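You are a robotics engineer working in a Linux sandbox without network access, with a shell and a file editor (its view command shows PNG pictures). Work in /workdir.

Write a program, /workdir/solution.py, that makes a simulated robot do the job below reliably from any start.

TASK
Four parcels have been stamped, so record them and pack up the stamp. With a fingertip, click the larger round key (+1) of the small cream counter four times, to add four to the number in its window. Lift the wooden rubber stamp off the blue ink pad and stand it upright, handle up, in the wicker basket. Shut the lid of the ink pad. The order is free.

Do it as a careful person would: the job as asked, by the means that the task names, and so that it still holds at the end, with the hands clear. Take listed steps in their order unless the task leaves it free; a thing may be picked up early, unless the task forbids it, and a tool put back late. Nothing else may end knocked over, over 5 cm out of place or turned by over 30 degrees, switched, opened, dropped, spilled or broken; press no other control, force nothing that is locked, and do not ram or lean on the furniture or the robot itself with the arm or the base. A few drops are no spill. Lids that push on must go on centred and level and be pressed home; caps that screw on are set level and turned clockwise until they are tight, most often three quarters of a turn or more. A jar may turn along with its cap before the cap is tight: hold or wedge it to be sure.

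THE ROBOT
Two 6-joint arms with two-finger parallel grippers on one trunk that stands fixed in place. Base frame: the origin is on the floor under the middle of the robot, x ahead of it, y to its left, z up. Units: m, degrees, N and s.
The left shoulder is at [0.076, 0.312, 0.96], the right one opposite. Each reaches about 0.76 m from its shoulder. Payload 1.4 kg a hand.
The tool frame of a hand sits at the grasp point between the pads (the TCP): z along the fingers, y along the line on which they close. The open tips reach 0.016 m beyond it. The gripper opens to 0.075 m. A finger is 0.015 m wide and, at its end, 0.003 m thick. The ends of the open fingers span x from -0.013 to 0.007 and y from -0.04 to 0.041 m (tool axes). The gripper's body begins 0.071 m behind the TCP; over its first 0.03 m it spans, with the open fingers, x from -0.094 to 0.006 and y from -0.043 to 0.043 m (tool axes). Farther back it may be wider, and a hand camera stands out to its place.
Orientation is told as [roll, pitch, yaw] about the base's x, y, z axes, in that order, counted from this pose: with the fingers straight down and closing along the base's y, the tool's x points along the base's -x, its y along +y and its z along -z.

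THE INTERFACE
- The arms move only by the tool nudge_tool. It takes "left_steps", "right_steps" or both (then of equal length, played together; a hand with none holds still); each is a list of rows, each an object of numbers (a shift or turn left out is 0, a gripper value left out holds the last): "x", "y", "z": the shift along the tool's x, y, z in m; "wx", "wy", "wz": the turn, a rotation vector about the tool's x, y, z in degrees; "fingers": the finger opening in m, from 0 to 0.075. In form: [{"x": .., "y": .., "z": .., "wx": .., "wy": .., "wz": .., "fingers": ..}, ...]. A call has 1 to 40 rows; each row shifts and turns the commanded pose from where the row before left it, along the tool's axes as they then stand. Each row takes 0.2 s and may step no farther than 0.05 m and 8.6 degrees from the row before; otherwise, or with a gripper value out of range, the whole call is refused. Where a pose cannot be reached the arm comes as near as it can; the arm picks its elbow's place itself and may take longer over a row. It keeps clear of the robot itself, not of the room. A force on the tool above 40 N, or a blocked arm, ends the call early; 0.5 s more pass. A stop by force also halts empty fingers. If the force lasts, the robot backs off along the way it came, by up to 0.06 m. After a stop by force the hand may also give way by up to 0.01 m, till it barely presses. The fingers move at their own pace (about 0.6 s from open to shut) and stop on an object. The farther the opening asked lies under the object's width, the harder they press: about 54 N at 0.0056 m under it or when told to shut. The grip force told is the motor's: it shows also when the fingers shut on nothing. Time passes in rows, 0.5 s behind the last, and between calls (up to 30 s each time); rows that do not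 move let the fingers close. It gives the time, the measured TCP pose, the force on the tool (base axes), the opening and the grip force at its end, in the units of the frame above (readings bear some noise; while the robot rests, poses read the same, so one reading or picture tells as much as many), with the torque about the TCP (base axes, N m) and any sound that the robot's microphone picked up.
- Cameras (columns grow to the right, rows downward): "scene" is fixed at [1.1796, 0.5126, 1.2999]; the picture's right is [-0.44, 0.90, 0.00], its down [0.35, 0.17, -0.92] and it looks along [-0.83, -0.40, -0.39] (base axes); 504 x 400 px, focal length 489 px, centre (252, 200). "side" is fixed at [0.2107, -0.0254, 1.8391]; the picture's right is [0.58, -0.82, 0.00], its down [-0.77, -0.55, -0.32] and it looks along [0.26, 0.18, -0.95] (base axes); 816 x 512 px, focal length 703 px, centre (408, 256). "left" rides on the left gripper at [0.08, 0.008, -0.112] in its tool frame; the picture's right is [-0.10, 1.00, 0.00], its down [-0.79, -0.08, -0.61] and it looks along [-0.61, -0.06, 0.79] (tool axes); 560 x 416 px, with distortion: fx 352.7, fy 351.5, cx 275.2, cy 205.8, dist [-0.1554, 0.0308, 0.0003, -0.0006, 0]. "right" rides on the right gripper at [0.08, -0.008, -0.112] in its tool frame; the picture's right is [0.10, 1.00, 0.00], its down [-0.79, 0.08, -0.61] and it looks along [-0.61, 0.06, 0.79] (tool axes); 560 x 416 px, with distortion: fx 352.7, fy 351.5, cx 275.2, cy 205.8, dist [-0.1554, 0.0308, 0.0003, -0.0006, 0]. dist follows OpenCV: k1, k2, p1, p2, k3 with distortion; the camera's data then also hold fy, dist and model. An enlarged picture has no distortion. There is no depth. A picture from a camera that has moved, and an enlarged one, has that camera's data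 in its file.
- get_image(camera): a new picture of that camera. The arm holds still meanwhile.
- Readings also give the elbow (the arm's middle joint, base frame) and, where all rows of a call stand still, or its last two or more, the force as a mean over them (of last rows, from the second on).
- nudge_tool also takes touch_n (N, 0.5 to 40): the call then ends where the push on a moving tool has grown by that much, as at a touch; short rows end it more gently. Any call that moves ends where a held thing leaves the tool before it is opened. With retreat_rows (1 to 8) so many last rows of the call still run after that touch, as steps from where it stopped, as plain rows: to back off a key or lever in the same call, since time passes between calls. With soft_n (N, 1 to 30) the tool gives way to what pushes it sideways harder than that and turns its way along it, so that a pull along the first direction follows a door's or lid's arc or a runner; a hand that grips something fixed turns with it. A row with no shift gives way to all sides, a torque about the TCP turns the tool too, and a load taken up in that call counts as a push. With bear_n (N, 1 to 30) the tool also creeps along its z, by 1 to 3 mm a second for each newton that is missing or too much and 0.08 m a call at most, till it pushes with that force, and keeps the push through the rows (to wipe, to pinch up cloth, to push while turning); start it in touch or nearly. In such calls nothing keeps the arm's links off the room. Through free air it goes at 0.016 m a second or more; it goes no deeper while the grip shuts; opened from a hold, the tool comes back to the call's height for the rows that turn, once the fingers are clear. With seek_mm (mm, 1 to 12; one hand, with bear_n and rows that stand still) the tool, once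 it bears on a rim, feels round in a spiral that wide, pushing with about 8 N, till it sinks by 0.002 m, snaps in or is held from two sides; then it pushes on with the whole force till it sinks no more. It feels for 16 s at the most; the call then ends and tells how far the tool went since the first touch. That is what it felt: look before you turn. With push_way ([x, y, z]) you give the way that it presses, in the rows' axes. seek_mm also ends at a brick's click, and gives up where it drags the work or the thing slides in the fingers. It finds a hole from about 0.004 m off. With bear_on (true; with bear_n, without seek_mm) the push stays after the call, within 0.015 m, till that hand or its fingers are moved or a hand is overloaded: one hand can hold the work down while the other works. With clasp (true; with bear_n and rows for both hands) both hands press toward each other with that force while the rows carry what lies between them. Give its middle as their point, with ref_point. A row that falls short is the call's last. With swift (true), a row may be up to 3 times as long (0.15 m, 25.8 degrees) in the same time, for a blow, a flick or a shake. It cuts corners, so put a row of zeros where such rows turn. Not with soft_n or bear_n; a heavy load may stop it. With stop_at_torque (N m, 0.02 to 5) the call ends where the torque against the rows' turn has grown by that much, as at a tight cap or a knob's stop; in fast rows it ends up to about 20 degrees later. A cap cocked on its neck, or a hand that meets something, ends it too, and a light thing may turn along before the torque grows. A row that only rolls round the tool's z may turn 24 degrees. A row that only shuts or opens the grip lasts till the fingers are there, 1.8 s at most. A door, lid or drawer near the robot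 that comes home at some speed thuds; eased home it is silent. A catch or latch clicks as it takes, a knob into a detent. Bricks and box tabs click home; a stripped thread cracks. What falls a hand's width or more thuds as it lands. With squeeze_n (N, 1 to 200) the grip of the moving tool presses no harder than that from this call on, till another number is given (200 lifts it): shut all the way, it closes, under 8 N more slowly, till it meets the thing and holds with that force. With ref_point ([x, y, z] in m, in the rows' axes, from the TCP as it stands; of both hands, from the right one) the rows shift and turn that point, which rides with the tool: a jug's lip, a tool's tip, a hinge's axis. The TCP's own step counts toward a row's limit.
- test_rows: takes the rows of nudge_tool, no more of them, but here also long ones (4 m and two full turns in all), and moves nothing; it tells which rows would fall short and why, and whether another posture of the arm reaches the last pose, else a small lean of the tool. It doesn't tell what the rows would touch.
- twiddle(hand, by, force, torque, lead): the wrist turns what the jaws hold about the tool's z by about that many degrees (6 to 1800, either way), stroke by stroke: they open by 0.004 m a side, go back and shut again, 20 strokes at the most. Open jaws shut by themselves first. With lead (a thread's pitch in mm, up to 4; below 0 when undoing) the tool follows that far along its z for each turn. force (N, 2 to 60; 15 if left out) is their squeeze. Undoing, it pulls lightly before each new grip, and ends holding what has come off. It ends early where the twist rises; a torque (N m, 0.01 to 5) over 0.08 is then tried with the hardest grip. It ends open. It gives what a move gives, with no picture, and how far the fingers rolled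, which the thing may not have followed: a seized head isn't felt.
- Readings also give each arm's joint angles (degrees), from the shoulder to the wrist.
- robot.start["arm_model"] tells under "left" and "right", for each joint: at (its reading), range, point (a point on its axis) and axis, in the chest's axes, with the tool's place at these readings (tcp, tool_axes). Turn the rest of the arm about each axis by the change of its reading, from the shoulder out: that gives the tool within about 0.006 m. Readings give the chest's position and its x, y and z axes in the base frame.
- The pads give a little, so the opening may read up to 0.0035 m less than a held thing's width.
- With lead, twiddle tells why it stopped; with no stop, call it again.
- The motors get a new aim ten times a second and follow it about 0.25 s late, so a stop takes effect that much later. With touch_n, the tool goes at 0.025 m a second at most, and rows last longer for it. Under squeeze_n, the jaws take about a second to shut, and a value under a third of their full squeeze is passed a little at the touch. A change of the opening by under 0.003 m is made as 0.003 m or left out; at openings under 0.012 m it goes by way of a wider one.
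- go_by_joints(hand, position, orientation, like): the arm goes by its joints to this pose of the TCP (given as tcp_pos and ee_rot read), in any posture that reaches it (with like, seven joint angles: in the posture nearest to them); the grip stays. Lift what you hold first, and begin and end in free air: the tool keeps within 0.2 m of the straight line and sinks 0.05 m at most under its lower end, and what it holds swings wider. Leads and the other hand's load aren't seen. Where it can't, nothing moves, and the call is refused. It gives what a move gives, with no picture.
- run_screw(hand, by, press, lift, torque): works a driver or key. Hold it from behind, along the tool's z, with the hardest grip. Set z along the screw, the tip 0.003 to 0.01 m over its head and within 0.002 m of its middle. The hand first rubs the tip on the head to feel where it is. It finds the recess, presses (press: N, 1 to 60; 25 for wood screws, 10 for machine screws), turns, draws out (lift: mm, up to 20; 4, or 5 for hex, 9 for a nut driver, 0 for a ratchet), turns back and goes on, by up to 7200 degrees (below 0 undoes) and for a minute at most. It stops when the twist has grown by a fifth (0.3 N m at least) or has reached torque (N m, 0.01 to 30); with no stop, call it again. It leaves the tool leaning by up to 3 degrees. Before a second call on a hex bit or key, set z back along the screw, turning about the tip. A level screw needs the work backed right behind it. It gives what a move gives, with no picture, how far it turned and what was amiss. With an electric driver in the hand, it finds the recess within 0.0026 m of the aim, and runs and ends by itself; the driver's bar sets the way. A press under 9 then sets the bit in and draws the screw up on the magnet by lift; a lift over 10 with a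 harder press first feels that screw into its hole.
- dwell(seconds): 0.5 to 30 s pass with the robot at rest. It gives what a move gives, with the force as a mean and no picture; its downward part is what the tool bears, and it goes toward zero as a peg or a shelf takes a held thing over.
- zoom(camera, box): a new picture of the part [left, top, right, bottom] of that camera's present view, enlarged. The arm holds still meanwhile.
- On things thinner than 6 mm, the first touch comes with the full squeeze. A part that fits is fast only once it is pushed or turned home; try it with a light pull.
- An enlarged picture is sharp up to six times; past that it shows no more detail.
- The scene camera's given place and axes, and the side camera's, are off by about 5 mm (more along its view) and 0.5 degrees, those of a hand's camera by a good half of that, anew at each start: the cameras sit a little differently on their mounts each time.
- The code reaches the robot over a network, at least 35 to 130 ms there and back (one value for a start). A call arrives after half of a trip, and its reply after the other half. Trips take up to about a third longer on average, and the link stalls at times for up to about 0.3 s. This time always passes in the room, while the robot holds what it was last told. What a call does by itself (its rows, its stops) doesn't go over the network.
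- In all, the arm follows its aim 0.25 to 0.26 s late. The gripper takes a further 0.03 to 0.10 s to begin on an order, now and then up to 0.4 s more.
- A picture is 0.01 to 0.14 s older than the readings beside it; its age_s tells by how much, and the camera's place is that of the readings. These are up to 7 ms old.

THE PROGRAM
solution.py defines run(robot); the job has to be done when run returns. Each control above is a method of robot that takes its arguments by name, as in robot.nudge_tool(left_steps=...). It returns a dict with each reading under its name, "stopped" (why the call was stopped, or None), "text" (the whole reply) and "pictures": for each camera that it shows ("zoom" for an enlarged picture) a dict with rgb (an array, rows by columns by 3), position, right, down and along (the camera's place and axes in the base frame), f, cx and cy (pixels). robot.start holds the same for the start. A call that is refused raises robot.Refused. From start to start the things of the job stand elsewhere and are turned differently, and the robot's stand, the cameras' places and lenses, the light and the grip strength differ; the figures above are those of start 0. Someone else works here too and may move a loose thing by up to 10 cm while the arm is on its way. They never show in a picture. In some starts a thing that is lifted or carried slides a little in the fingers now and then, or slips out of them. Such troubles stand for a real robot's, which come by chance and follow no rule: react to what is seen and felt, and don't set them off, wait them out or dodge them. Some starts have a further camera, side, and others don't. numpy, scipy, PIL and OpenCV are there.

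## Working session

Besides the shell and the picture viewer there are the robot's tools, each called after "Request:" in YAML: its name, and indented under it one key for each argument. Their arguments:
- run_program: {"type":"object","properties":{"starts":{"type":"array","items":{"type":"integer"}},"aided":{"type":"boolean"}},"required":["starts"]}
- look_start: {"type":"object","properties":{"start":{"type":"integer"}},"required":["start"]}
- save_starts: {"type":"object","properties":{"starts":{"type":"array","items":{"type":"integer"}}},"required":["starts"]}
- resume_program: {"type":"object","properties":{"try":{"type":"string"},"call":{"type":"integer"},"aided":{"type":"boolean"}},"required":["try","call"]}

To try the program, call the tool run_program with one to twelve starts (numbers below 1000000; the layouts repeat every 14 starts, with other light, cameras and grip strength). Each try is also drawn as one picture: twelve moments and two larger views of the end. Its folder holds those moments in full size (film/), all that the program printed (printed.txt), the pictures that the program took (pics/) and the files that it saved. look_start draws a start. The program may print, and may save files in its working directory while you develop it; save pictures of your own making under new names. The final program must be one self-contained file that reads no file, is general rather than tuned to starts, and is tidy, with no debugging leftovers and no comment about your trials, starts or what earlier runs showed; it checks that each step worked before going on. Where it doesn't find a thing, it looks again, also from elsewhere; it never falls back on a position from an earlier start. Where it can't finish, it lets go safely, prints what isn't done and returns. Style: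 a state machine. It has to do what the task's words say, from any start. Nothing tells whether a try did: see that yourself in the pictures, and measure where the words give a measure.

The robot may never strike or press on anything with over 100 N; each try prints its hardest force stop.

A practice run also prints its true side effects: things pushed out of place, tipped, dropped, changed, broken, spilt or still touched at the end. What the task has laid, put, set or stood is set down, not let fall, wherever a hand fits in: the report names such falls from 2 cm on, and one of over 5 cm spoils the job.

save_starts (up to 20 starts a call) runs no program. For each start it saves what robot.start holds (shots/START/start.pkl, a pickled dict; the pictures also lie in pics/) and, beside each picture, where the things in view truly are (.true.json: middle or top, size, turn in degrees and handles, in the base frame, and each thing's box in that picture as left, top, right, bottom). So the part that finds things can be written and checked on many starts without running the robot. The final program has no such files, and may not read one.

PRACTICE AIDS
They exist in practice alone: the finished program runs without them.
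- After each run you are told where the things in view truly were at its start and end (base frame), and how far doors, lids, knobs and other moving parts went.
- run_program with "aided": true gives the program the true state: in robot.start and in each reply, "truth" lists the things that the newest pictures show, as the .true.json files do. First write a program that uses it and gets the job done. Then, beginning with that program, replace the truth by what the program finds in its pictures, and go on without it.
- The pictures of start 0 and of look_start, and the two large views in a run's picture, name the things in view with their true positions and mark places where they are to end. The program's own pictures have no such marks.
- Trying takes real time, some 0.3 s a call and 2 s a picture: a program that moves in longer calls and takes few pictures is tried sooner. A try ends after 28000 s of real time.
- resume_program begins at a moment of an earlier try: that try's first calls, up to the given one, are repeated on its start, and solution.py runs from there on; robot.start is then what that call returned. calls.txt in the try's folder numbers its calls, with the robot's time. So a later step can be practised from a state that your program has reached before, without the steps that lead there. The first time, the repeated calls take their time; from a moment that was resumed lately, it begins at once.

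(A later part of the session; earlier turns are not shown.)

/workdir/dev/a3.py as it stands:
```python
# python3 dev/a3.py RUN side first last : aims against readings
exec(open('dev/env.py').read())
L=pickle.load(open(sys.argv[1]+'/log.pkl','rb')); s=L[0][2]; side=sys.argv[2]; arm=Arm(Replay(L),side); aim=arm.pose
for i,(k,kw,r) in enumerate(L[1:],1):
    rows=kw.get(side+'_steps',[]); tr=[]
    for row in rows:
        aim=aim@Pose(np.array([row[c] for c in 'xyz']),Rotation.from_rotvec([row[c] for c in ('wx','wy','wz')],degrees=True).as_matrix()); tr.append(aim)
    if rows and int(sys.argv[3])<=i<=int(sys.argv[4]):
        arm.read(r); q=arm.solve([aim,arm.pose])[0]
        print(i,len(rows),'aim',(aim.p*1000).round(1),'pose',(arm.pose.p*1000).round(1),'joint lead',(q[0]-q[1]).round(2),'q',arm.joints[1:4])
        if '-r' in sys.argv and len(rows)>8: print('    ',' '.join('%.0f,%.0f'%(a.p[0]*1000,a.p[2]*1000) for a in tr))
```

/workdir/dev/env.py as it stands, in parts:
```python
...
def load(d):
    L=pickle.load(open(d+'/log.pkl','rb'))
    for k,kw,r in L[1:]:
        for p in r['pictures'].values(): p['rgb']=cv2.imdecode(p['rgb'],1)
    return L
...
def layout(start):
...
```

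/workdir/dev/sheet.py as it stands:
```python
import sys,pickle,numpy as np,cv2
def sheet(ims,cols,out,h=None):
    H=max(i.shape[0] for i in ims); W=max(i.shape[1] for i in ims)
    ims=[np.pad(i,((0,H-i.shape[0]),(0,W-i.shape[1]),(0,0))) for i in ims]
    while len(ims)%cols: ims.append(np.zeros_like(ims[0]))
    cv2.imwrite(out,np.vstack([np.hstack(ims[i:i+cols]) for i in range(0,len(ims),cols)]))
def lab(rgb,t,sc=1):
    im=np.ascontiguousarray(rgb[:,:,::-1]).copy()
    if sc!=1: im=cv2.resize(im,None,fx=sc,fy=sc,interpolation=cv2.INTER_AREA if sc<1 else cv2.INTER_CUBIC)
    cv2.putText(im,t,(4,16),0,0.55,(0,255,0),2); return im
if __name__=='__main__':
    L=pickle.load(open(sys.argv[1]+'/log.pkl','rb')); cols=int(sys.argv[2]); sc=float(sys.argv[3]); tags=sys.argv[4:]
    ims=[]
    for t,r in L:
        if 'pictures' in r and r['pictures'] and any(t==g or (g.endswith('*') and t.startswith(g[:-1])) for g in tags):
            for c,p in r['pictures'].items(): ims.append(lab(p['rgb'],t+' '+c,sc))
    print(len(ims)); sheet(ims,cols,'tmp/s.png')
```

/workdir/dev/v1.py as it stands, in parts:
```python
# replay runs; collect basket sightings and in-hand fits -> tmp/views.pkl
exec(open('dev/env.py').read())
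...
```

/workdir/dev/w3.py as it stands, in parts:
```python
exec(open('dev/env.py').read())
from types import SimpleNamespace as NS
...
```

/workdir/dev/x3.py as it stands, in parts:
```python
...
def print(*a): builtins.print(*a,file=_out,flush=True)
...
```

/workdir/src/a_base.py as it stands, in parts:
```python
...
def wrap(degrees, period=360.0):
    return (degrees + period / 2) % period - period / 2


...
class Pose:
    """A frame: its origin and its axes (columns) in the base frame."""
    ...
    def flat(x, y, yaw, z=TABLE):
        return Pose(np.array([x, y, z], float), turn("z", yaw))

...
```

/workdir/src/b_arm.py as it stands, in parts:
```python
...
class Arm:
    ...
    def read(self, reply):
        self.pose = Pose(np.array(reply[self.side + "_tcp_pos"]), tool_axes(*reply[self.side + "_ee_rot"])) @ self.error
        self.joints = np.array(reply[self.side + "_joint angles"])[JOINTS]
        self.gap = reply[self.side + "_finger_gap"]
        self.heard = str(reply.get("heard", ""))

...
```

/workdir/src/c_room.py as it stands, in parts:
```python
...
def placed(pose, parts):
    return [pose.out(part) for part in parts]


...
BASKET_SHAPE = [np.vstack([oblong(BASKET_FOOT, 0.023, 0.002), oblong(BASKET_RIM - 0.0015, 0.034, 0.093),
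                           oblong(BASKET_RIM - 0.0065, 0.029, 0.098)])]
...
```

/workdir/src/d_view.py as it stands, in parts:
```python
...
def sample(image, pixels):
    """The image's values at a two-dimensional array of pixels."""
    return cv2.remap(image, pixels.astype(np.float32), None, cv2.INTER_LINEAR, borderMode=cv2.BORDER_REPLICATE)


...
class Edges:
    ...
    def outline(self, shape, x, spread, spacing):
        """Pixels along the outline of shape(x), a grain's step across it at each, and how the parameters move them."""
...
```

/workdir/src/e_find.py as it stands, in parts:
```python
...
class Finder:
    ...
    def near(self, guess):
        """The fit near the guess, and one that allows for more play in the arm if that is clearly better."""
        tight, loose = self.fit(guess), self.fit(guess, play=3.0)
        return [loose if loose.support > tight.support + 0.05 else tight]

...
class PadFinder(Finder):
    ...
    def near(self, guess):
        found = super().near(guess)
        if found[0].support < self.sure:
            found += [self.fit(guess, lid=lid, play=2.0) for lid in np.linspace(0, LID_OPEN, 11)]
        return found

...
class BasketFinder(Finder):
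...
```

View /workdir/tmp/s.png

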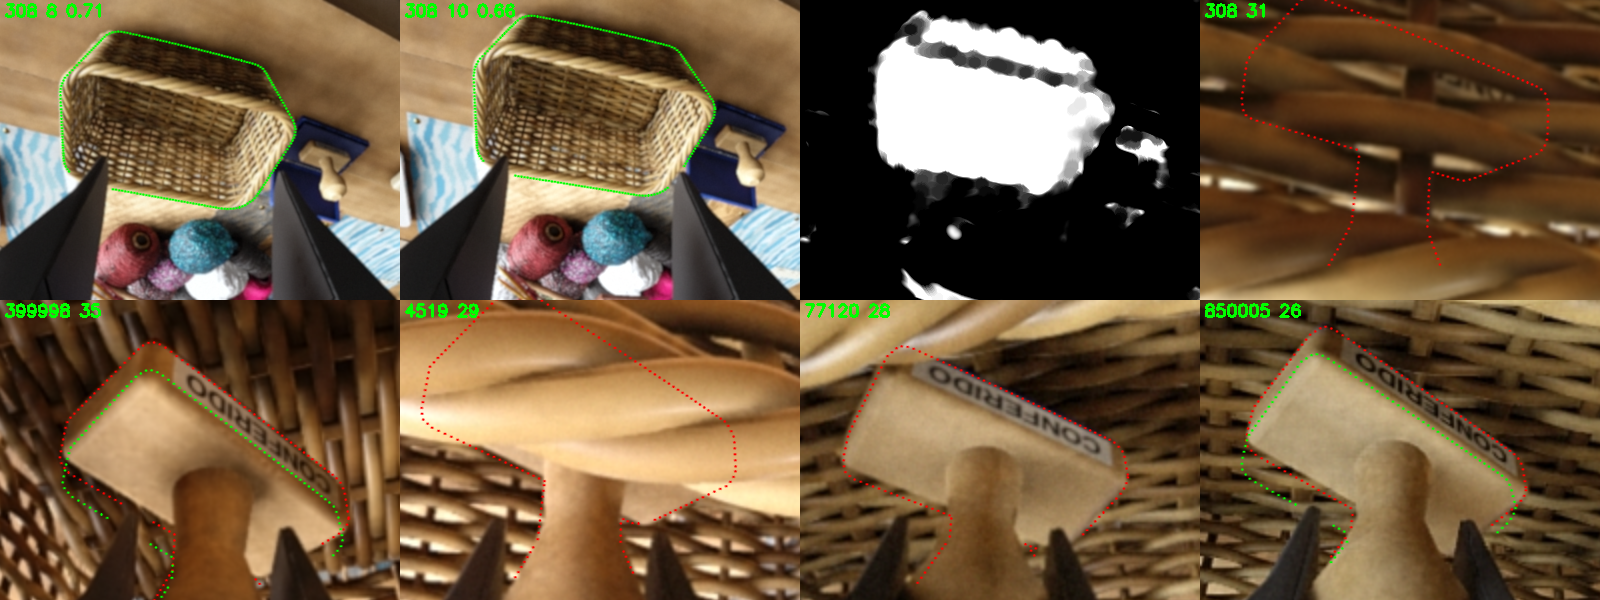

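```bash
cd /workdir && cat dev/w3.py | head -30; cat > dev/v3.py <<'E'
exec(open('dev/env.py').read())
R=[r for r in pickle.load(open('tmp/views.pkl','rb')) if r[0]=='basket']
def region(f,seen):
    v=f.view; parts=placed(seen.error@seen.pose,BASKET_SHAPE); px,nm,_=f.edges.outline(lambda x:parts,np.zeros(1),np.ones(1),4.0)
    if len(px)<12: return 0,0
    ks=np.array([1.5,2.5,3.5,4.5])
    pin,pout=(px[:,None]+s*ks[:,None]*nm[:,None] for s in(-1,1))
    d=sample(f.edges.image,pin).mean(1)-sample(f.edges.image,pout).mean(1)
    return d.mean(),np.clip(d/.5,0,1).mean()
def one(a):
    name,st,n,v,room,seen,hold=a; v=replace(v,rgb=v.rgb.astype(np.float32)); f=BasketFinder(v,room); rng=np.random.default_rng(n)
    kind='above' if hold is not None and v.arm.pose.p[2]<1.0 else 'held' if hold is not None else 'wide'
    good=(seen.support,*region(f,seen)); bad=[]
    for k in range(8):
        a=rng.uniform(0,6.28); r=rng.uniform(.03,.1); g=Pose.flat(*(seen.pose.p[:2]+r*np.array([np.cos(a),np.sin(a)])),seen.pose.yaw+rng.uniform(-15,15))
        q=f.near(g)[0]; e=np.linalg.norm(q.pose.p-seen.pose.p); ey=abs(wrap(q.pose.yaw-seen.pose.yaw,180))
        if e>.015 or ey>10: bad.append((q.support,*region(f,q),e*1000,ey))
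    return kind,good,bad,np.linalg.norm(seen.pose.p-layout(st).basket.p)*1000
with Pool(2) as p: O=p.map(one,R)
for kind in('wide','held','above'):
    G=np.array([o[1] for o in O if o[0]==kind]); B=np.array(sum((o[2] for o in O if o[0]==kind),[]))
    print(kind,len(G),'good min',G.min(0),'mean',G.mean(0),'| bad',len(B),'max',B[:,:3].max(0),'p90',np.percentile(B[:,:3],90,axis=0),'err',np.array([o[3] for o in O if o[0]==kind]).round())
    print(B[np.argsort(-B[:,2])[:4]])
E
export OMP_NUM_THREADS=1 OPENBLAS_NUM_THREADS=1; python3 dev/v3.py
```

```text
exec(open('dev/env.py').read())
from types import SimpleNamespace as NS
D=pickle.load(open('tmp/bviews.pkl','rb'))
def mk(r): return View(r[2].astype(np.float32),Pose(r[3],r[4]),r[5],r[6],r[7],NS(pose=Pose(r[9],r[10])),r[8])
if len(sys.argv)>1: exec(open(sys.argv[1]).read())
def one(r):
    v=mk(r); room=layout(startof(r[0])); b=room.basket; f=BasketFinder(v,room)
    s=f.fit(b.shifted([.006,-.006,0]))
    off=[f.fit(b.shifted([.06*np.cos(a),.06*np.sin(a),0])) for a in (0,1.6,3.1,4.7)]
    false=max([o.support for o in off if np.linalg.norm(o.pose.p-s.pose.p)>.02],default=0)
    an=best_of(f.anywhere(),0)
    im=u8(v).copy(); draw(im,v,placed(s.error@s.pose,BASKET_SHAPE))
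    return (r[0][5:],r[1],r[11],s.support,*((s.pose.p-b.p)[:2]*1000),wrap(s.pose.yaw-b.yaw,180),false,an.support if an else 0,np.linalg.norm(an.pose.p-s.pose.p)*1000 if an else 999),lab(im,f'{r[0][-3:]} {r[1]} {s.support:.2f}',.5),lab(np.dstack([(f.edges.image*255).astype(np.uint8)]*3),'',.5)
with Pool(2) as p: R=p.map(one,D)
if '-q' not in sys.argv:
    for r,_,_ in R: print('%-14s %3d %d sup %.2f  d %5.1f %5.1f yaw %5.1f false %.2f any %.2f %4.0f'%r)
A=np.array([r[0][2:] for r in R],float)
for h in (0,1):
    B=A[A[:,0]==h]; print('hold',h,len(B),'sup pct',np.percentile(B[:,1],[0,10,50]),'err pct',np.percentile(np.hypot(B[:,2],B[:,3]),[50,90,100]),'yaw',np.percentile(abs(B[:,4]),[50,100]),'false',np.percentile(B[:,5],[90,100]),'any ok',np.mean(B[:,7]<15))
w=np.argsort(A[:,1])[:12]; sheet([im for i in w for im in R[i][1:]],6,'tmp/s.png')
wide 24 good min [0.66 0.75 0.9 ] mean [0.87 0.86 0.97] | bad 126 max [0.5  0.75 0.91] p90 [0.35 0.43 0.56] err [14. 14. 14. 15. 11. 10. 12. 14.  6.  8.  8.  9.  7. 10.  6.  9.  6.  9.  2.  2.  0.  1. 14. 14.]
[[ 0.5   0.75  0.91  4.36 10.18]
 [ 0.47  0.63  0.76 14.77 15.22]
 [ 0.4   0.54  0.74 22.71 13.56]
 [ 0.37  0.5   0.72 18.03 13.92]]
held 12 good min [0.86 0.84 0.95] mean [0.94 0.93 0.99] | bad 85 max [0.69 0.69 0.82] p90 [0.47 0.55 0.66] err [11. 10.  8. 18.  8. 10.  4.  8. 10.  0.  4. 10.]
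[[ 0.55  0.68  0.82 13.97 11.79]
 [ 0.69  0.69  0.82 24.65  1.51]
 [ 0.36  0.61  0.78 14.16 15.92]
 [ 0.65  0.69  0.75 18.78  0.95]]
above 12 good min [0.86 0.78 0.93] mean [0.94 0.92 0.99] | bad 85 max [0.79 0.83 0.95] p90 [0.48 0.58 0.73] err [ 7.  8.  4. 19.  6.  7.  6. 15. 14.  6.  7. 13.]
[[ 0.79  0.83  0.95 15.21  7.28]
 [ 0.65  0.68  0.91 18.21  9.24]
 [ 0.66  0.71  0.87 19.25 15.88]
 [ 0.44  0.58  0.84 47.01 16.45]]
```

```bash
cd /workdir && grep -h "LANDED2\|SLIP" runs/024_start{15,22,23,25}/notes.txt | cut -c1-100; grep -h "LANDED " runs/024_start23/notes.txt | cut -c1-400; python3 - <<'E'
import sys,pickle,cv2; sys.path.insert(0,'dev')
from sheet import sheet,lab
ims=[]
for s in (15,22,23,25):
    L=pickle.load(open(f'runs/024_start{s}/log.pkl','rb'))
    P=[(n,p) for n,(k,kw,r) in enumerate(L) if k=='get_image' and kw['camera'] in('left','right') for p in r['pictures'].values()][-2:]
    ims+=[lab(cv2.imdecode(p['rgb'],1)[:300,60:500],f'{s} {n}',.9) for n,p in P]
sheet(ims,4,'tmp/s.png')
E
```

```text
   SLIP at [ 401.7 -361.7  976.6]
LANDED2 [0.374, -0.362, 0.827] -126.0 0
   SLIP at [ 454.6 -130.5  934.6]
LANDED2 [0.518, -0.129, 0.804] -86.0 98
   SLIP at [476.2 -34.  979.2]
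LANDED2 [0.402, -0.033, 0.796] -115.0 89
   SLIP at [510.6  35.4 952.7]
LANDED2 [0.515, 0.042, 0.831] -90.0 0
   SLIP at [ 532.4 -190.8 1026. ]
LANDED2 [0.483, -0.11, 0.796] -96.0 89
LANDED {'name': 'rubber stamp', 'centre': [0.402, -0.033, 0.796], 'size': [0.062, 0.032, 0.078], 'yaw': -115.0, 'tilt': 89, 'foot_top_z': [0.779, 0.812], 'handles': [[0.382, -0.024, 0.796]]}
```

View /workdir/tmp/s.png

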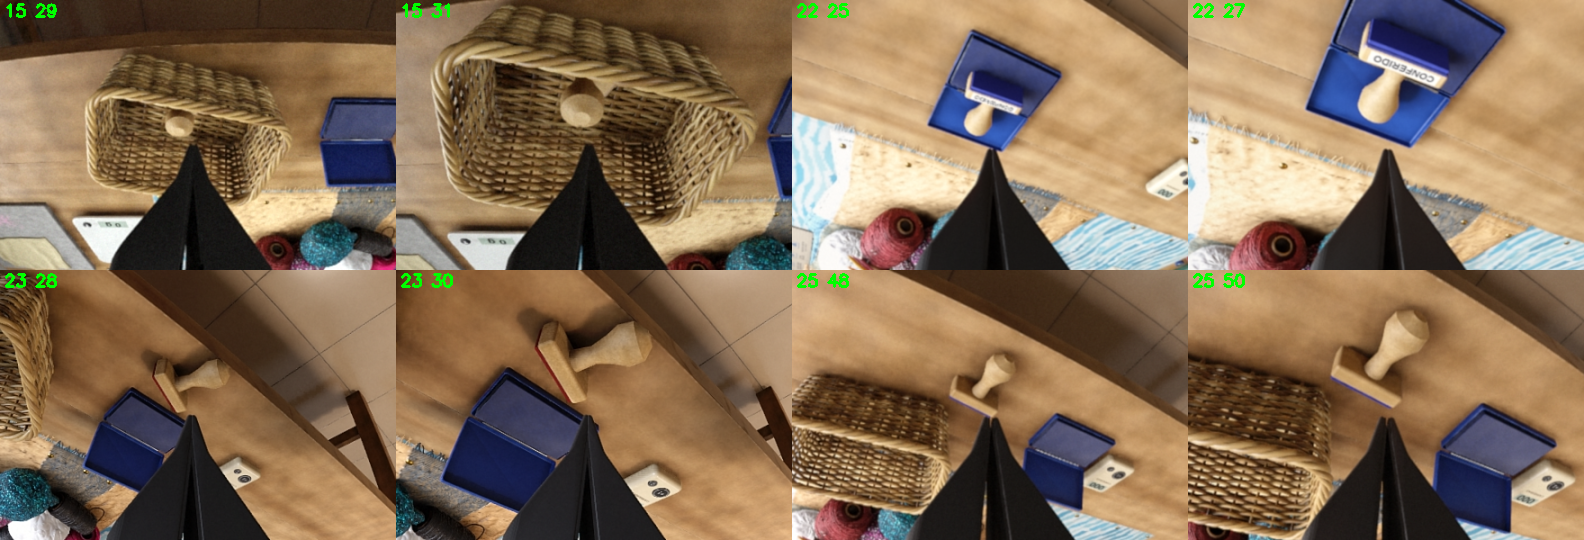

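```bash
cd /workdir && for s in 399998 4519 999983; do sed -n '/^FIND_STAMP/,/^CHECK_LID/p' runs/023_start$s/notes.txt | cut -c1-150 | sed 's/yaw.*err//'; done; python3 dev/a3.py runs/023_start399998 right 13 27 | cut -c1-170
```

```text
FIND_STAMP call 10 t 18.0 cpu 3.1
  12 r pad sup 0.93 [489.5  19.9 780. ]  [-0.1  0.  -0.6] [ 1.5 -3.8 -0.4] 
  12 r stamp sup 0.93 [495.1  24.5 792. ]  [-0.4  0.1 -2.3] [ 1.4 -5.1 -0.4] grip-knob [   8.6   -4.5 -114.5]
GRIP_STAMP call 12 t 21.4 cpu 3.5
  14 r stamp sup 0.96 [495.1  26.4 792. ]  [-0.6  0.1 -2.9] [ 1.2 -5.1 -0.4] grip-knob [  2.   -3.3 -55.9]
  20 r stamp sup 0.88 [495.8  27.3 792. ]  [-0.3  0.1 -1.6] [ 0.7 -4.8 -0.2] grip-knob [5.6 0.2 3.2]
  23 r stamp sup 0.88 [495.5  27.7 792. ]  [-0.4  0.1 -2.1] [ 0.7 -4.8 -0.2] grip-knob [ 0.4 -1.2  0.3]
CARRY_STAMP call 25 t 35.5 cpu 4.5
  27 r basket sup 0.97 [ 573.2 -195.3  780. ]  [-0.4  0.1 -2.1] [ 0.7 -4.8 -0.2] 
  27 hold knob [-10.    1.3 -13.4] axis [-17.8   1.2 -54.4] gap 0.0289 sups []
   spot [0. 0. 8.] yaw -54 space 12
  29 hold knob [ -9.8   1.3 -13.8] axis [-17.7   1.  -54.5] gap 0.0289 sups []
  29 r basket sup 0.94 [ 571.  -202.9  780. ]  [-0.4  0.1 -2.1] [ 0.7 -4.8 -0.2] 
SET_STAMP call 29 t 41.5 cpu 5.1
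   spot [0. 0. 8.] yaw -56 space 12
  35 hold knob [-12.1   1.3 -12.8] axis [-11.8   0.8 -56.1] gap 0.0289 sups []
   spot [-15.  -0.   8.] yaw 5 space 13
CHECK_STAMP call 40 t 56.2 cpu 5.4
  42 r stamp sup 0.78 [ 549.  -218.1  788. ]  [-0.8  0.1 -4.1] [ 1.  -4.5 -0.3] grip-knob [ -11.8   13.  -109.8]
CHECK_LID call 42 t 58.4 cpu 5.6
FIND_STAMP call 10 t 19.9 cpu 2.7
  12 r pad sup 0.93 [532.5  54.7 780. ]  [ 1.1 -0.   2.6] [-0.1 -0.2  0.1] 
  12 r stamp sup 0.99 [536.7  59.7 792. ]  [ 0.1 -0.   0.3] [-0.5 -1.1  0.2] grip-knob [  14.1   -4.6 -116.5]
GRIP_STAMP call 12 t 23.6 cpu 3.2
  14 r stamp sup 0.88 [536.9  59.6 792. ]  [ 0.  -0.   0.2] [-0.8 -1.1  0.5] grip-knob [ -2.   -1.1 -55.6]
  18 r stamp sup 0.81 [536.3  59.6 792. ]  [ 0.4 -0.   0.8] [-1.3 -0.9  0.7] grip-knob [-1.  -0.   1.1]
CARRY_STAMP call 20 t 33.5 cpu 4.0
  22 r basket sup 0.98 [ 635.9 -210.4  780. ]  [ 0.4 -0.   0.8] [-1.3 -0.9  0.7] 
  22 hold knob [-6.6 -0.1 -9.7] axis [-27.6   0.5 -50.2] gap 0.0292 sups []
   spot [0. 0. 8.] yaw -11 space 26
  24 hold knob [-7.  -0.1 -9.4] axis [-29.1  -0.  -49.4] gap 0.0292 sups []
  24 r basket sup 0.91 [ 633.3 -209.6  780. ]  [ 0.4 -0.   0.8] [-1.3 -0.9  0.7] 
SET_STAMP call 24 t 39.2 cpu 4.6
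   spot [0. 0. 8.] yaw -12 space 24
   in_hand failed
  29 hold knob [-7.  -0.1 -9.4] axis [-29.1  -0.  -49.4] gap 0.0292 sups []
   spot [0. 0. 8.] yaw -12 space 24
CHECK_STAMP call 34 t 53.2 cpu 4.9
  36 r stamp sup 0.70 [ 629.9 -210.5  788. ]  [-0.1 -0.  -0.3] [-1.2 -1.4  0.7] grip-knob [  -7.    -0.3 -107.8]
CHECK_LID call 36 t 54.6 cpu 5.2
FIND_STAMP call 10 t 18.1 cpu 3.5
  12 r pad sup 0.92 [455.5  23.  780. ]  [ 0.2 -0.   0.7] [ 1.4 -2.7 -0.4] 
  12 r stamp sup 0.95 [458.7  26.2 792. ]  [-0.5  0.  -2.4] [ 1.2 -3.3 -0.3] grip-knob [   8.3   -0.4 -111.9]
GRIP_STAMP call 12 t 21.7 cpu 3.9
  14 r stamp sup 0.94 [456.9  28.4 792. ]  [-0.5  0.  -2.4] [ 1.  -3.3 -0.3] grip-knob [ -2.   -1.8 -56.9]
  17 r stamp sup 0.88 [455.1  29.2 792. ]  [-0.4  0.  -2.1] [ 0.6 -3.2 -0.2] grip-knob [-1.2 -1.8  1.9]
CARRY_STAMP call 19 t 30.9 cpu 4.5
  21 r basket sup 0.99 [ 438.  -182.6  780. ]  [-0.4  0.  -2.1] [ 0.6 -3.2 -0.2] 
  21 hold knob [ -3.7   1.8 -10.1] axis [-15.    0.9 -55.3] gap 0.029 sups []
   spot [0. 0. 8.] yaw -41 space 25
  23 hold knob [-3.2  1.8 -9.2] axis [-14.    0.8 -55.6] gap 0.029 sups []
  23 r basket sup 0.98 [ 441.4 -183.3  780. ]  [-0.4  0.  -2.1] [ 0.6 -3.2 -0.2] 
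SET_STAMP call 23 t 35.2 cpu 5.0
   spot [0. 0. 8.] yaw -41 space 24
  26 hold knob [-3.6  1.8 -9.2] axis [-14.8   0.3 -55.3] gap 0.029 sups []
   spot [0. 0. 8.] yaw -43 space 26
CHECK_STAMP call 31 t 45.6 cpu 5.3
  33 r stamp sup 0.85 [ 441.3 -182.   788. ]  [-0.8  0.1 -3.9] [ 0.7 -3.4 -0.2] grip-knob [   1.5   -4.4 -104. ]
CHECK_LID call 33 t 47.0 cpu 5.5
13 2 aim [472.8  10.3 889.2] pose [471.3   6.3 893.4] joint lead [ 0.27  2.03 -2.92  1.04  0.04  0.03] q [57.9 37.6 69.6]
15 5 aim [487.8  24.3 838.5] pose [488.6  22.7 843.9] joint lead [ 0.27  0.76 -0.28 -0.19  0.32  0.12] q [67.6 30.1 66.8]
16 1 aim [482.5  21.1 833.4] pose [484.2  21.2 837.6] joint lead [ 0.18 -0.49  1.92 -1.14  0.28  0.11] q [69.1 28.4 68.6]
17 1 aim [489.6  22.1 841.8] pose [486.5  20.9 834.5] joint lead [-0.04 -0.82  0.03 -0.37  0.17  0.08] q [68.3 30.7 66.6]
18 1 aim [487.5  24.  850.7] pose [488.1  23.9 847.1] joint lead [ 0.07 -0.78  0.75 -0.19  0.09  0.09] q [67.9 28.8 67.8]
19 1 aim [487.8  21.2 845.2] pose [485.4  20.9 839.6] joint lead [-0.09  0.99 -3.2   1.95  0.12  0.03] q [66.2 33.7 65.1]
21 1 aim [487.1  21.5 839.6] pose [489.   22.7 849. ] joint lead [ 0.15  0.89  0.29 -0.15  0.45  0.04] q [67.9 28.2 68.2]
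22 1 aim [486.6  22.1 833.7] pose [487.9  21.8 842.1] joint lead [ 0.2   0.68  0.52 -0.6   0.38  0.26] q [68.5 28.7 67.9]
24 1 aim [486.6  22.1 833.7] pose [486.9  20.7 834.9] joint lead [ 0.17  0.38 -0.49  0.11  0.17  0.23] q [68.7 29.9 67.1]
25 11 aim [456.5  -0.5 975.4] pose [457.6  -1.7 963.2] joint lead [ 0.17 -2.12  1.23 -0.88  0.02  0.22] q [49.9 36.5 75.1]
26 14 aim [ 478.5 -214.  1043.6] pose [ 480.6 -212.4 1038.4] joint lead [-0.25 -2.07  2.3  -1.27 -0.27 -0.07] q [36.1 42.3 85.1]
```

```bash
cd /workdir; wc -l src/*.py; cat src/a_base.py src/b_arm.py
```

```text
  108 src/a_base.py
  173 src/b_arm.py
  138 src/c_room.py
  211 src/d_view.py
  227 src/e_find.py
   36 src/f_read.py
   89 src/g_plan.py
  414 src/h_job.py
 1396 total
"""Click the counter four times, stand the stamp in the basket and shut the ink pad.

The readings of the arms are some millimetres and degrees off, so every thing is first
found roughly in wide pictures and then measured against the fingertips in close pictures
of the hand that is to touch it. Units: metres and degrees.
"""
import contextlib
import itertools
from dataclasses import dataclass, replace
from enum import Enum, auto

import cv2
import numpy as np
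from scipy import ndimage
from scipy.spatial.transform import Rotation

UP = np.array([0.0, 0.0, 1.0])
TABLE = 0.78


class Trouble(Exception):
    """A step has not worked; the state machine decides what follows."""


# ---------------------------------------------------------------- geometry

def turn(axes, degrees):
    return Rotation.from_euler(axes, degrees, degrees=True).as_matrix()


def unit(v):
    return v / np.maximum(np.linalg.norm(v, axis=-1, keepdims=True), 1e-12)


def wrap(degrees, period=360.0):
    return (degrees + period / 2) % period - period / 2


def tool_axes(roll, pitch, yaw):
    return turn("xyz", [roll, pitch, yaw]) @ np.diag([-1.0, 1.0, -1.0])


def leaning(tilt, yaw):
    """Tool axes with level jaws and the fingers leaning by tilt from straight down towards yaw."""
    return tool_axes(0, -tilt, yaw)


@dataclass
class Pose:
    """A frame: its origin and its axes (columns) in the base frame."""
    p: np.ndarray
    R: np.ndarray

    @staticmethod
    def flat(x, y, yaw, z=TABLE):
        return Pose(np.array([x, y, z], float), turn("z", yaw))

    @property
    def yaw(self):
        return np.degrees(np.arctan2(self.R[1, 0], self.R[0, 0]))

    def out(self, points):
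        return np.asarray(points, float) @ self.R.T + self.p

    def into(self, points):
        return (np.asarray(points, float) - self.p) @ self.R

    def shifted(self, by):
        return Pose(self.p + by, self.R)

    def towards(self, other, share):
        twist = Rotation.from_matrix(self.R.T @ other.R).as_rotvec()
        return Pose(self.p + share * (other.p - self.p),
                    self.R @ Rotation.from_rotvec(share * twist).as_matrix())

    def angle_to(self, other):
        return np.degrees(Rotation.from_matrix(self.R.T @ other.R).magnitude())

    def __matmul__(self, other):
        return Pose(self.out(other.p), self.R @ other.R)

    def inverse(self):
        return Pose(-self.p @ self.R, self.R.T)


ORIGIN = Pose(np.zeros(3), np.eye(3))


def varied(pose, x, pivot):
    """The pose shifted by x[:3] and turned about the pivot by x[3:6] (degrees, base axes)."""
    R = Rotation.from_rotvec(x[3:6], degrees=True).as_matrix()
    return Pose(pivot + R @ (pose.p - pivot) + x[:3], R @ pose.R)


def holding(R, point, at):
    """The tool pose with axes R that has this point of the tool at that place."""
    return Pose(at - R @ point, R)


def camera_of(picture):
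    axes = np.column_stack([picture[key] for key in ("right", "down", "along")])
    return Pose(np.array(picture["position"], float), Rotation.from_matrix(axes).as_matrix())


def grid(*lines):
    return np.array(list(itertools.product(*lines)), float)


# ---------------------------------------------------------------- arms

OPEN = 0.075
JOINTS = [0, 1, 3, 4, 5, 6]
JOINT_LAG = np.array([0.2, 0.6, 0.45, 0.5, 0.3, 0.35])  # how far friction keeps each joint behind its aim
LEAST_ELBOW = 18.0


class Arm:
    """One arm: its kinematics, where its tool is and where it was last told to go.

    All poses are the tool's true ones, as far as the hand's pictures have shown the readings' error.
    """

    def __init__(self, robot, side):
        self.robot, self.side = robot, side
        model = robot.start["arm_model"][side]
        chest = Pose(np.array(robot.start["chest position"]), np.array(robot.start["chest axes"]).T)
        self.zero = np.array(model["at"])[JOINTS]
        self.points = chest.out(np.array(model["point"])[JOINTS])
        self.axes = unit(np.array(model["axis"])[JOINTS] @ chest.R.T)
        self.zero_pose = chest @ Pose(np.array(model["tcp"]), Rotation.from_matrix(model["tool_axes"]).as_matrix().T)
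        self.limits = np.array(model["range"])[JOINTS] + [3.0, -3.0]
        self.limits[2, 0] = LEAST_ELBOW
        self.error = ORIGIN
        self.read(robot.start)
        self.aim = self.pose
        self.given_mount = self.mount = self.pose.inverse() @ camera_of(robot.start["pictures"][side])
        self.mount_support = 0.0

    def read(self, reply):
        self.pose = Pose(np.array(reply[self.side + "_tcp_pos"]), tool_axes(*reply[self.side + "_ee_rot"])) @ self.error
        self.joints = np.array(reply[self.side + "_joint angles"])[JOINTS]
        self.gap = reply[self.side + "_finger_gap"]
        self.heard = str(reply.get("heard", ""))

    def correct(self, true_pose):
        """Take note that the tool truly stands at this pose."""
        change = self.pose.inverse() @ true_pose
        change = Pose(change.p, Rotation.from_matrix(change.R).as_matrix())
        self.pose, self.aim, self.error, self.zero_pose = (pose @ change for pose in (self.pose, self.aim, self.error, self.zero_pose))

    def heading(self, point):
        """The direction in which this arm points when it reaches for the point."""
        dx, dy = point[:2] - self.points[0, :2]
        return np.degrees(np.arctan2(dy, dx))

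    def forward(self, joints):
        """Tool places, tool axes and Jacobians (per radian) for rows of joint angles."""
        R = np.tile(np.eye(3), (len(joints), 1, 1))
        shift = np.zeros((len(joints), 3))
        lines = []
        for point, axis, angle in zip(self.points, self.axes, np.radians(joints - self.zero).T):
            lines.append((R @ point + shift, R @ axis))
            R = R @ Rotation.from_rotvec(angle[:, None] * axis).as_matrix()
            shift = lines[-1][0] - R @ point
        p = R @ self.zero_pose.p + shift
        jacobian = np.stack([np.hstack([np.cross(axis, p - point), axis]) for point, axis in lines], axis=2)
        return p, R @ self.zero_pose.R, jacobian

    def solve(self, poses):
        """Joint angles for each pose, and whether they reach it."""
        goal_p, goal_R = np.array([t.p for t in poses]), np.array([t.R for t in poses])
        joints = np.tile(self.zero, (len(poses), 1))
        for _ in range(22):
            p, R, jacobian = self.forward(joints)
            miss = np.hstack([goal_p - p, Rotation.from_matrix(goal_R @ R.transpose(0, 2, 1)).as_rotvec()])
            back = jacobian.transpose(0, 2, 1)
            step = np.degrees(np.linalg.solve(back @ jacobian + 1e-5 * np.eye(6), back @ miss[..., None])[..., 0])
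            step /= np.maximum(1.0, np.abs(step).max(axis=1, keepdims=True) / 15)
            joints = np.clip(joints + step, *self.limits.T)
        return joints, np.linalg.norm(miss * [1, 1, 1, 0.1, 0.1, 0.1], axis=1) < 5e-4

    def reaches(self, poses, elbow=LEAST_ELBOW):
        joints, reached = self.solve(poses)
        return reached & (joints[:, 2] >= elbow)

    def row(self, start, goal):
        """The row from start to goal, in the 0.1 mm and 0.01 degrees that the robot takes, and where it truly leads."""
        change = self.error @ start.inverse() @ goal @ self.error.inverse()
        shift, twist = change.p.round(4), Rotation.from_matrix(change.R).as_rotvec(degrees=True).round(2)
        change = Pose(shift, Rotation.from_rotvec(twist, degrees=True).as_matrix())
        return (dict(zip(("x", "y", "z", "wx", "wy", "wz"), map(float, (*shift, *twist)))),
                start @ self.error.inverse() @ change @ self.error)

    def follow(self, poses, step=0.03, fingers=None, **options):
        """Go through the poses in straight lines, by so many metres a row."""
        rows, last = [], self.aim
        for first, pose in zip([self.aim] + poses, poses):
            count = int(max(1, np.ceil(np.linalg.norm(pose.p - first.p) / step), np.ceil(first.angle_to(pose) / 6)))
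            for i in range(count):
                row, last = self.row(last, first.towards(pose, (i + 1) / count))
                rows.append((row if fingers is None else dict(row, fingers=fingers), last))
        for i in range(0, len(rows), 40):
            part = rows[i:i + 40]
            reply = self.robot.nudge_tool(**{self.side + "_steps": [row for row, _ in part]}, **options)
            self.read(reply)
            self.aim = part[-1][1]
            if reply["stopped"] or "out of reach" in reply["text"]:
                self.aim = self.pose
                raise Trouble(f"the {self.side} hand did not get there: {reply['stopped'] or 'out of reach'}")

    def go(self, pose, **options):
        self.follow([pose], **options)

    def set_fingers(self, opening, **options):
        self.follow([self.aim], fingers=opening, **options)

    def offset(self, a, b):
        """The joint turns (degrees) that lead from pose a to the near pose b."""
        jacobian = self.forward(self.joints[None])[2][0]
        change = np.hstack([b.p - a.p, Rotation.from_matrix(b.R @ a.R.T).as_rotvec()])
        return np.degrees(np.linalg.solve(jacobian, change))

    def led(self, pose, joints, lead):
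        """The pose that lies so many degrees of each joint ahead of this one."""
        change = self.forward(joints[None])[2][0] @ np.radians(lead)
        return Pose(pose.p + change[:3], Rotation.from_rotvec(change[3:]).as_matrix() @ pose.R)

    def ahead(self, poses):
        """Aims that make the arm pass through these poses in spite of its friction."""
        joints, reached = self.solve(poses)
        if not reached.all():
            raise Trouble(f"a pose lies out of the {self.side} hand's reach")
        turns = np.diff(np.vstack([self.joints, joints]), axis=0)
        return [self.led(pose, q, JOINT_LAG * np.clip(change / 0.2, -1, 1))
                for pose, q, change in zip(poses, joints, turns)]

    def settle(self, pose, within=0.0015, step=0.02):
        """Bring the tool's reading to the pose, making up for the friction of each joint."""
        self.follow(self.ahead([self.pose.towards(pose, 0.7), pose])[1:], step=step)
        for _ in range(4):
            if np.linalg.norm(self.pose.p - pose.p) < within:
                break
            missing, push = self.offset(self.pose, pose), self.offset(self.pose, self.aim)
            way = np.sign(missing)
            lead = way * np.clip(way * push, 0.7 * JOINT_LAG, 2.5 * JOINT_LAG)
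            self.go(self.led(pose, self.joints, np.where(np.abs(missing) > 0.06, lead, 0.7 * push)), step=step)

    def bear_down(self, press):
        """Go down in short steps until something holds the tool back by so many metres."""
        lag = self.pose.p[2] - self.aim.p[2]
        for _ in range(9):
            self.go(self.aim.shifted(-0.005 * UP), step=0.0025)
            if self.pose.p[2] - self.aim.p[2] > lag + press:
                return
        raise Trouble(f"the {self.side} hand meets nothing beneath it")

    def swing(self, start, goal):
        """Poses from start to goal along which all joints turn evenly, so that each can be reached."""
        joints, reached = self.solve([start, goal])
        if not reached[1]:
            raise Trouble(f"a pose lies out of the {self.side} hand's reach")
        count = 2 + int(np.abs(joints[1] - joints[0]).max() / 4)
        places, axes, _ = self.forward(np.linspace(*joints, count)[1:-1].reshape(-1, 6)) if count > 2 else ([], [], None)
        return [Pose(p, R) for p, R in zip(places, axes)] + [goal]

    def leant(self, poses, elbow=35.0):
        """The first of the poses that can be reached with the elbow bent that far."""
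        reached = self.reaches(poses, elbow)
        if not reached.any():
            raise Trouble(f"a place lies out of the {self.side} hand's reach")
        return poses[reached.argmax()]

    def pointing(self, point, target, tilt=15, elbow=35.0):
        """The pose, leaning by tilt or as much more as it must, that has this point of the tool at the target."""
        return self.leant([holding(leaning(t, self.heading(target)), point, target) for t in np.arange(tilt, 66, 2.5)], elbow)

    def moved_to(self, pose, place):
        """The pose taken to another place, leaning farther where it must."""
        return self.leant([Pose(place, pose.R @ turn("y", -more)) for more in np.arange(0, 41, 2.5)], 25.0)
```

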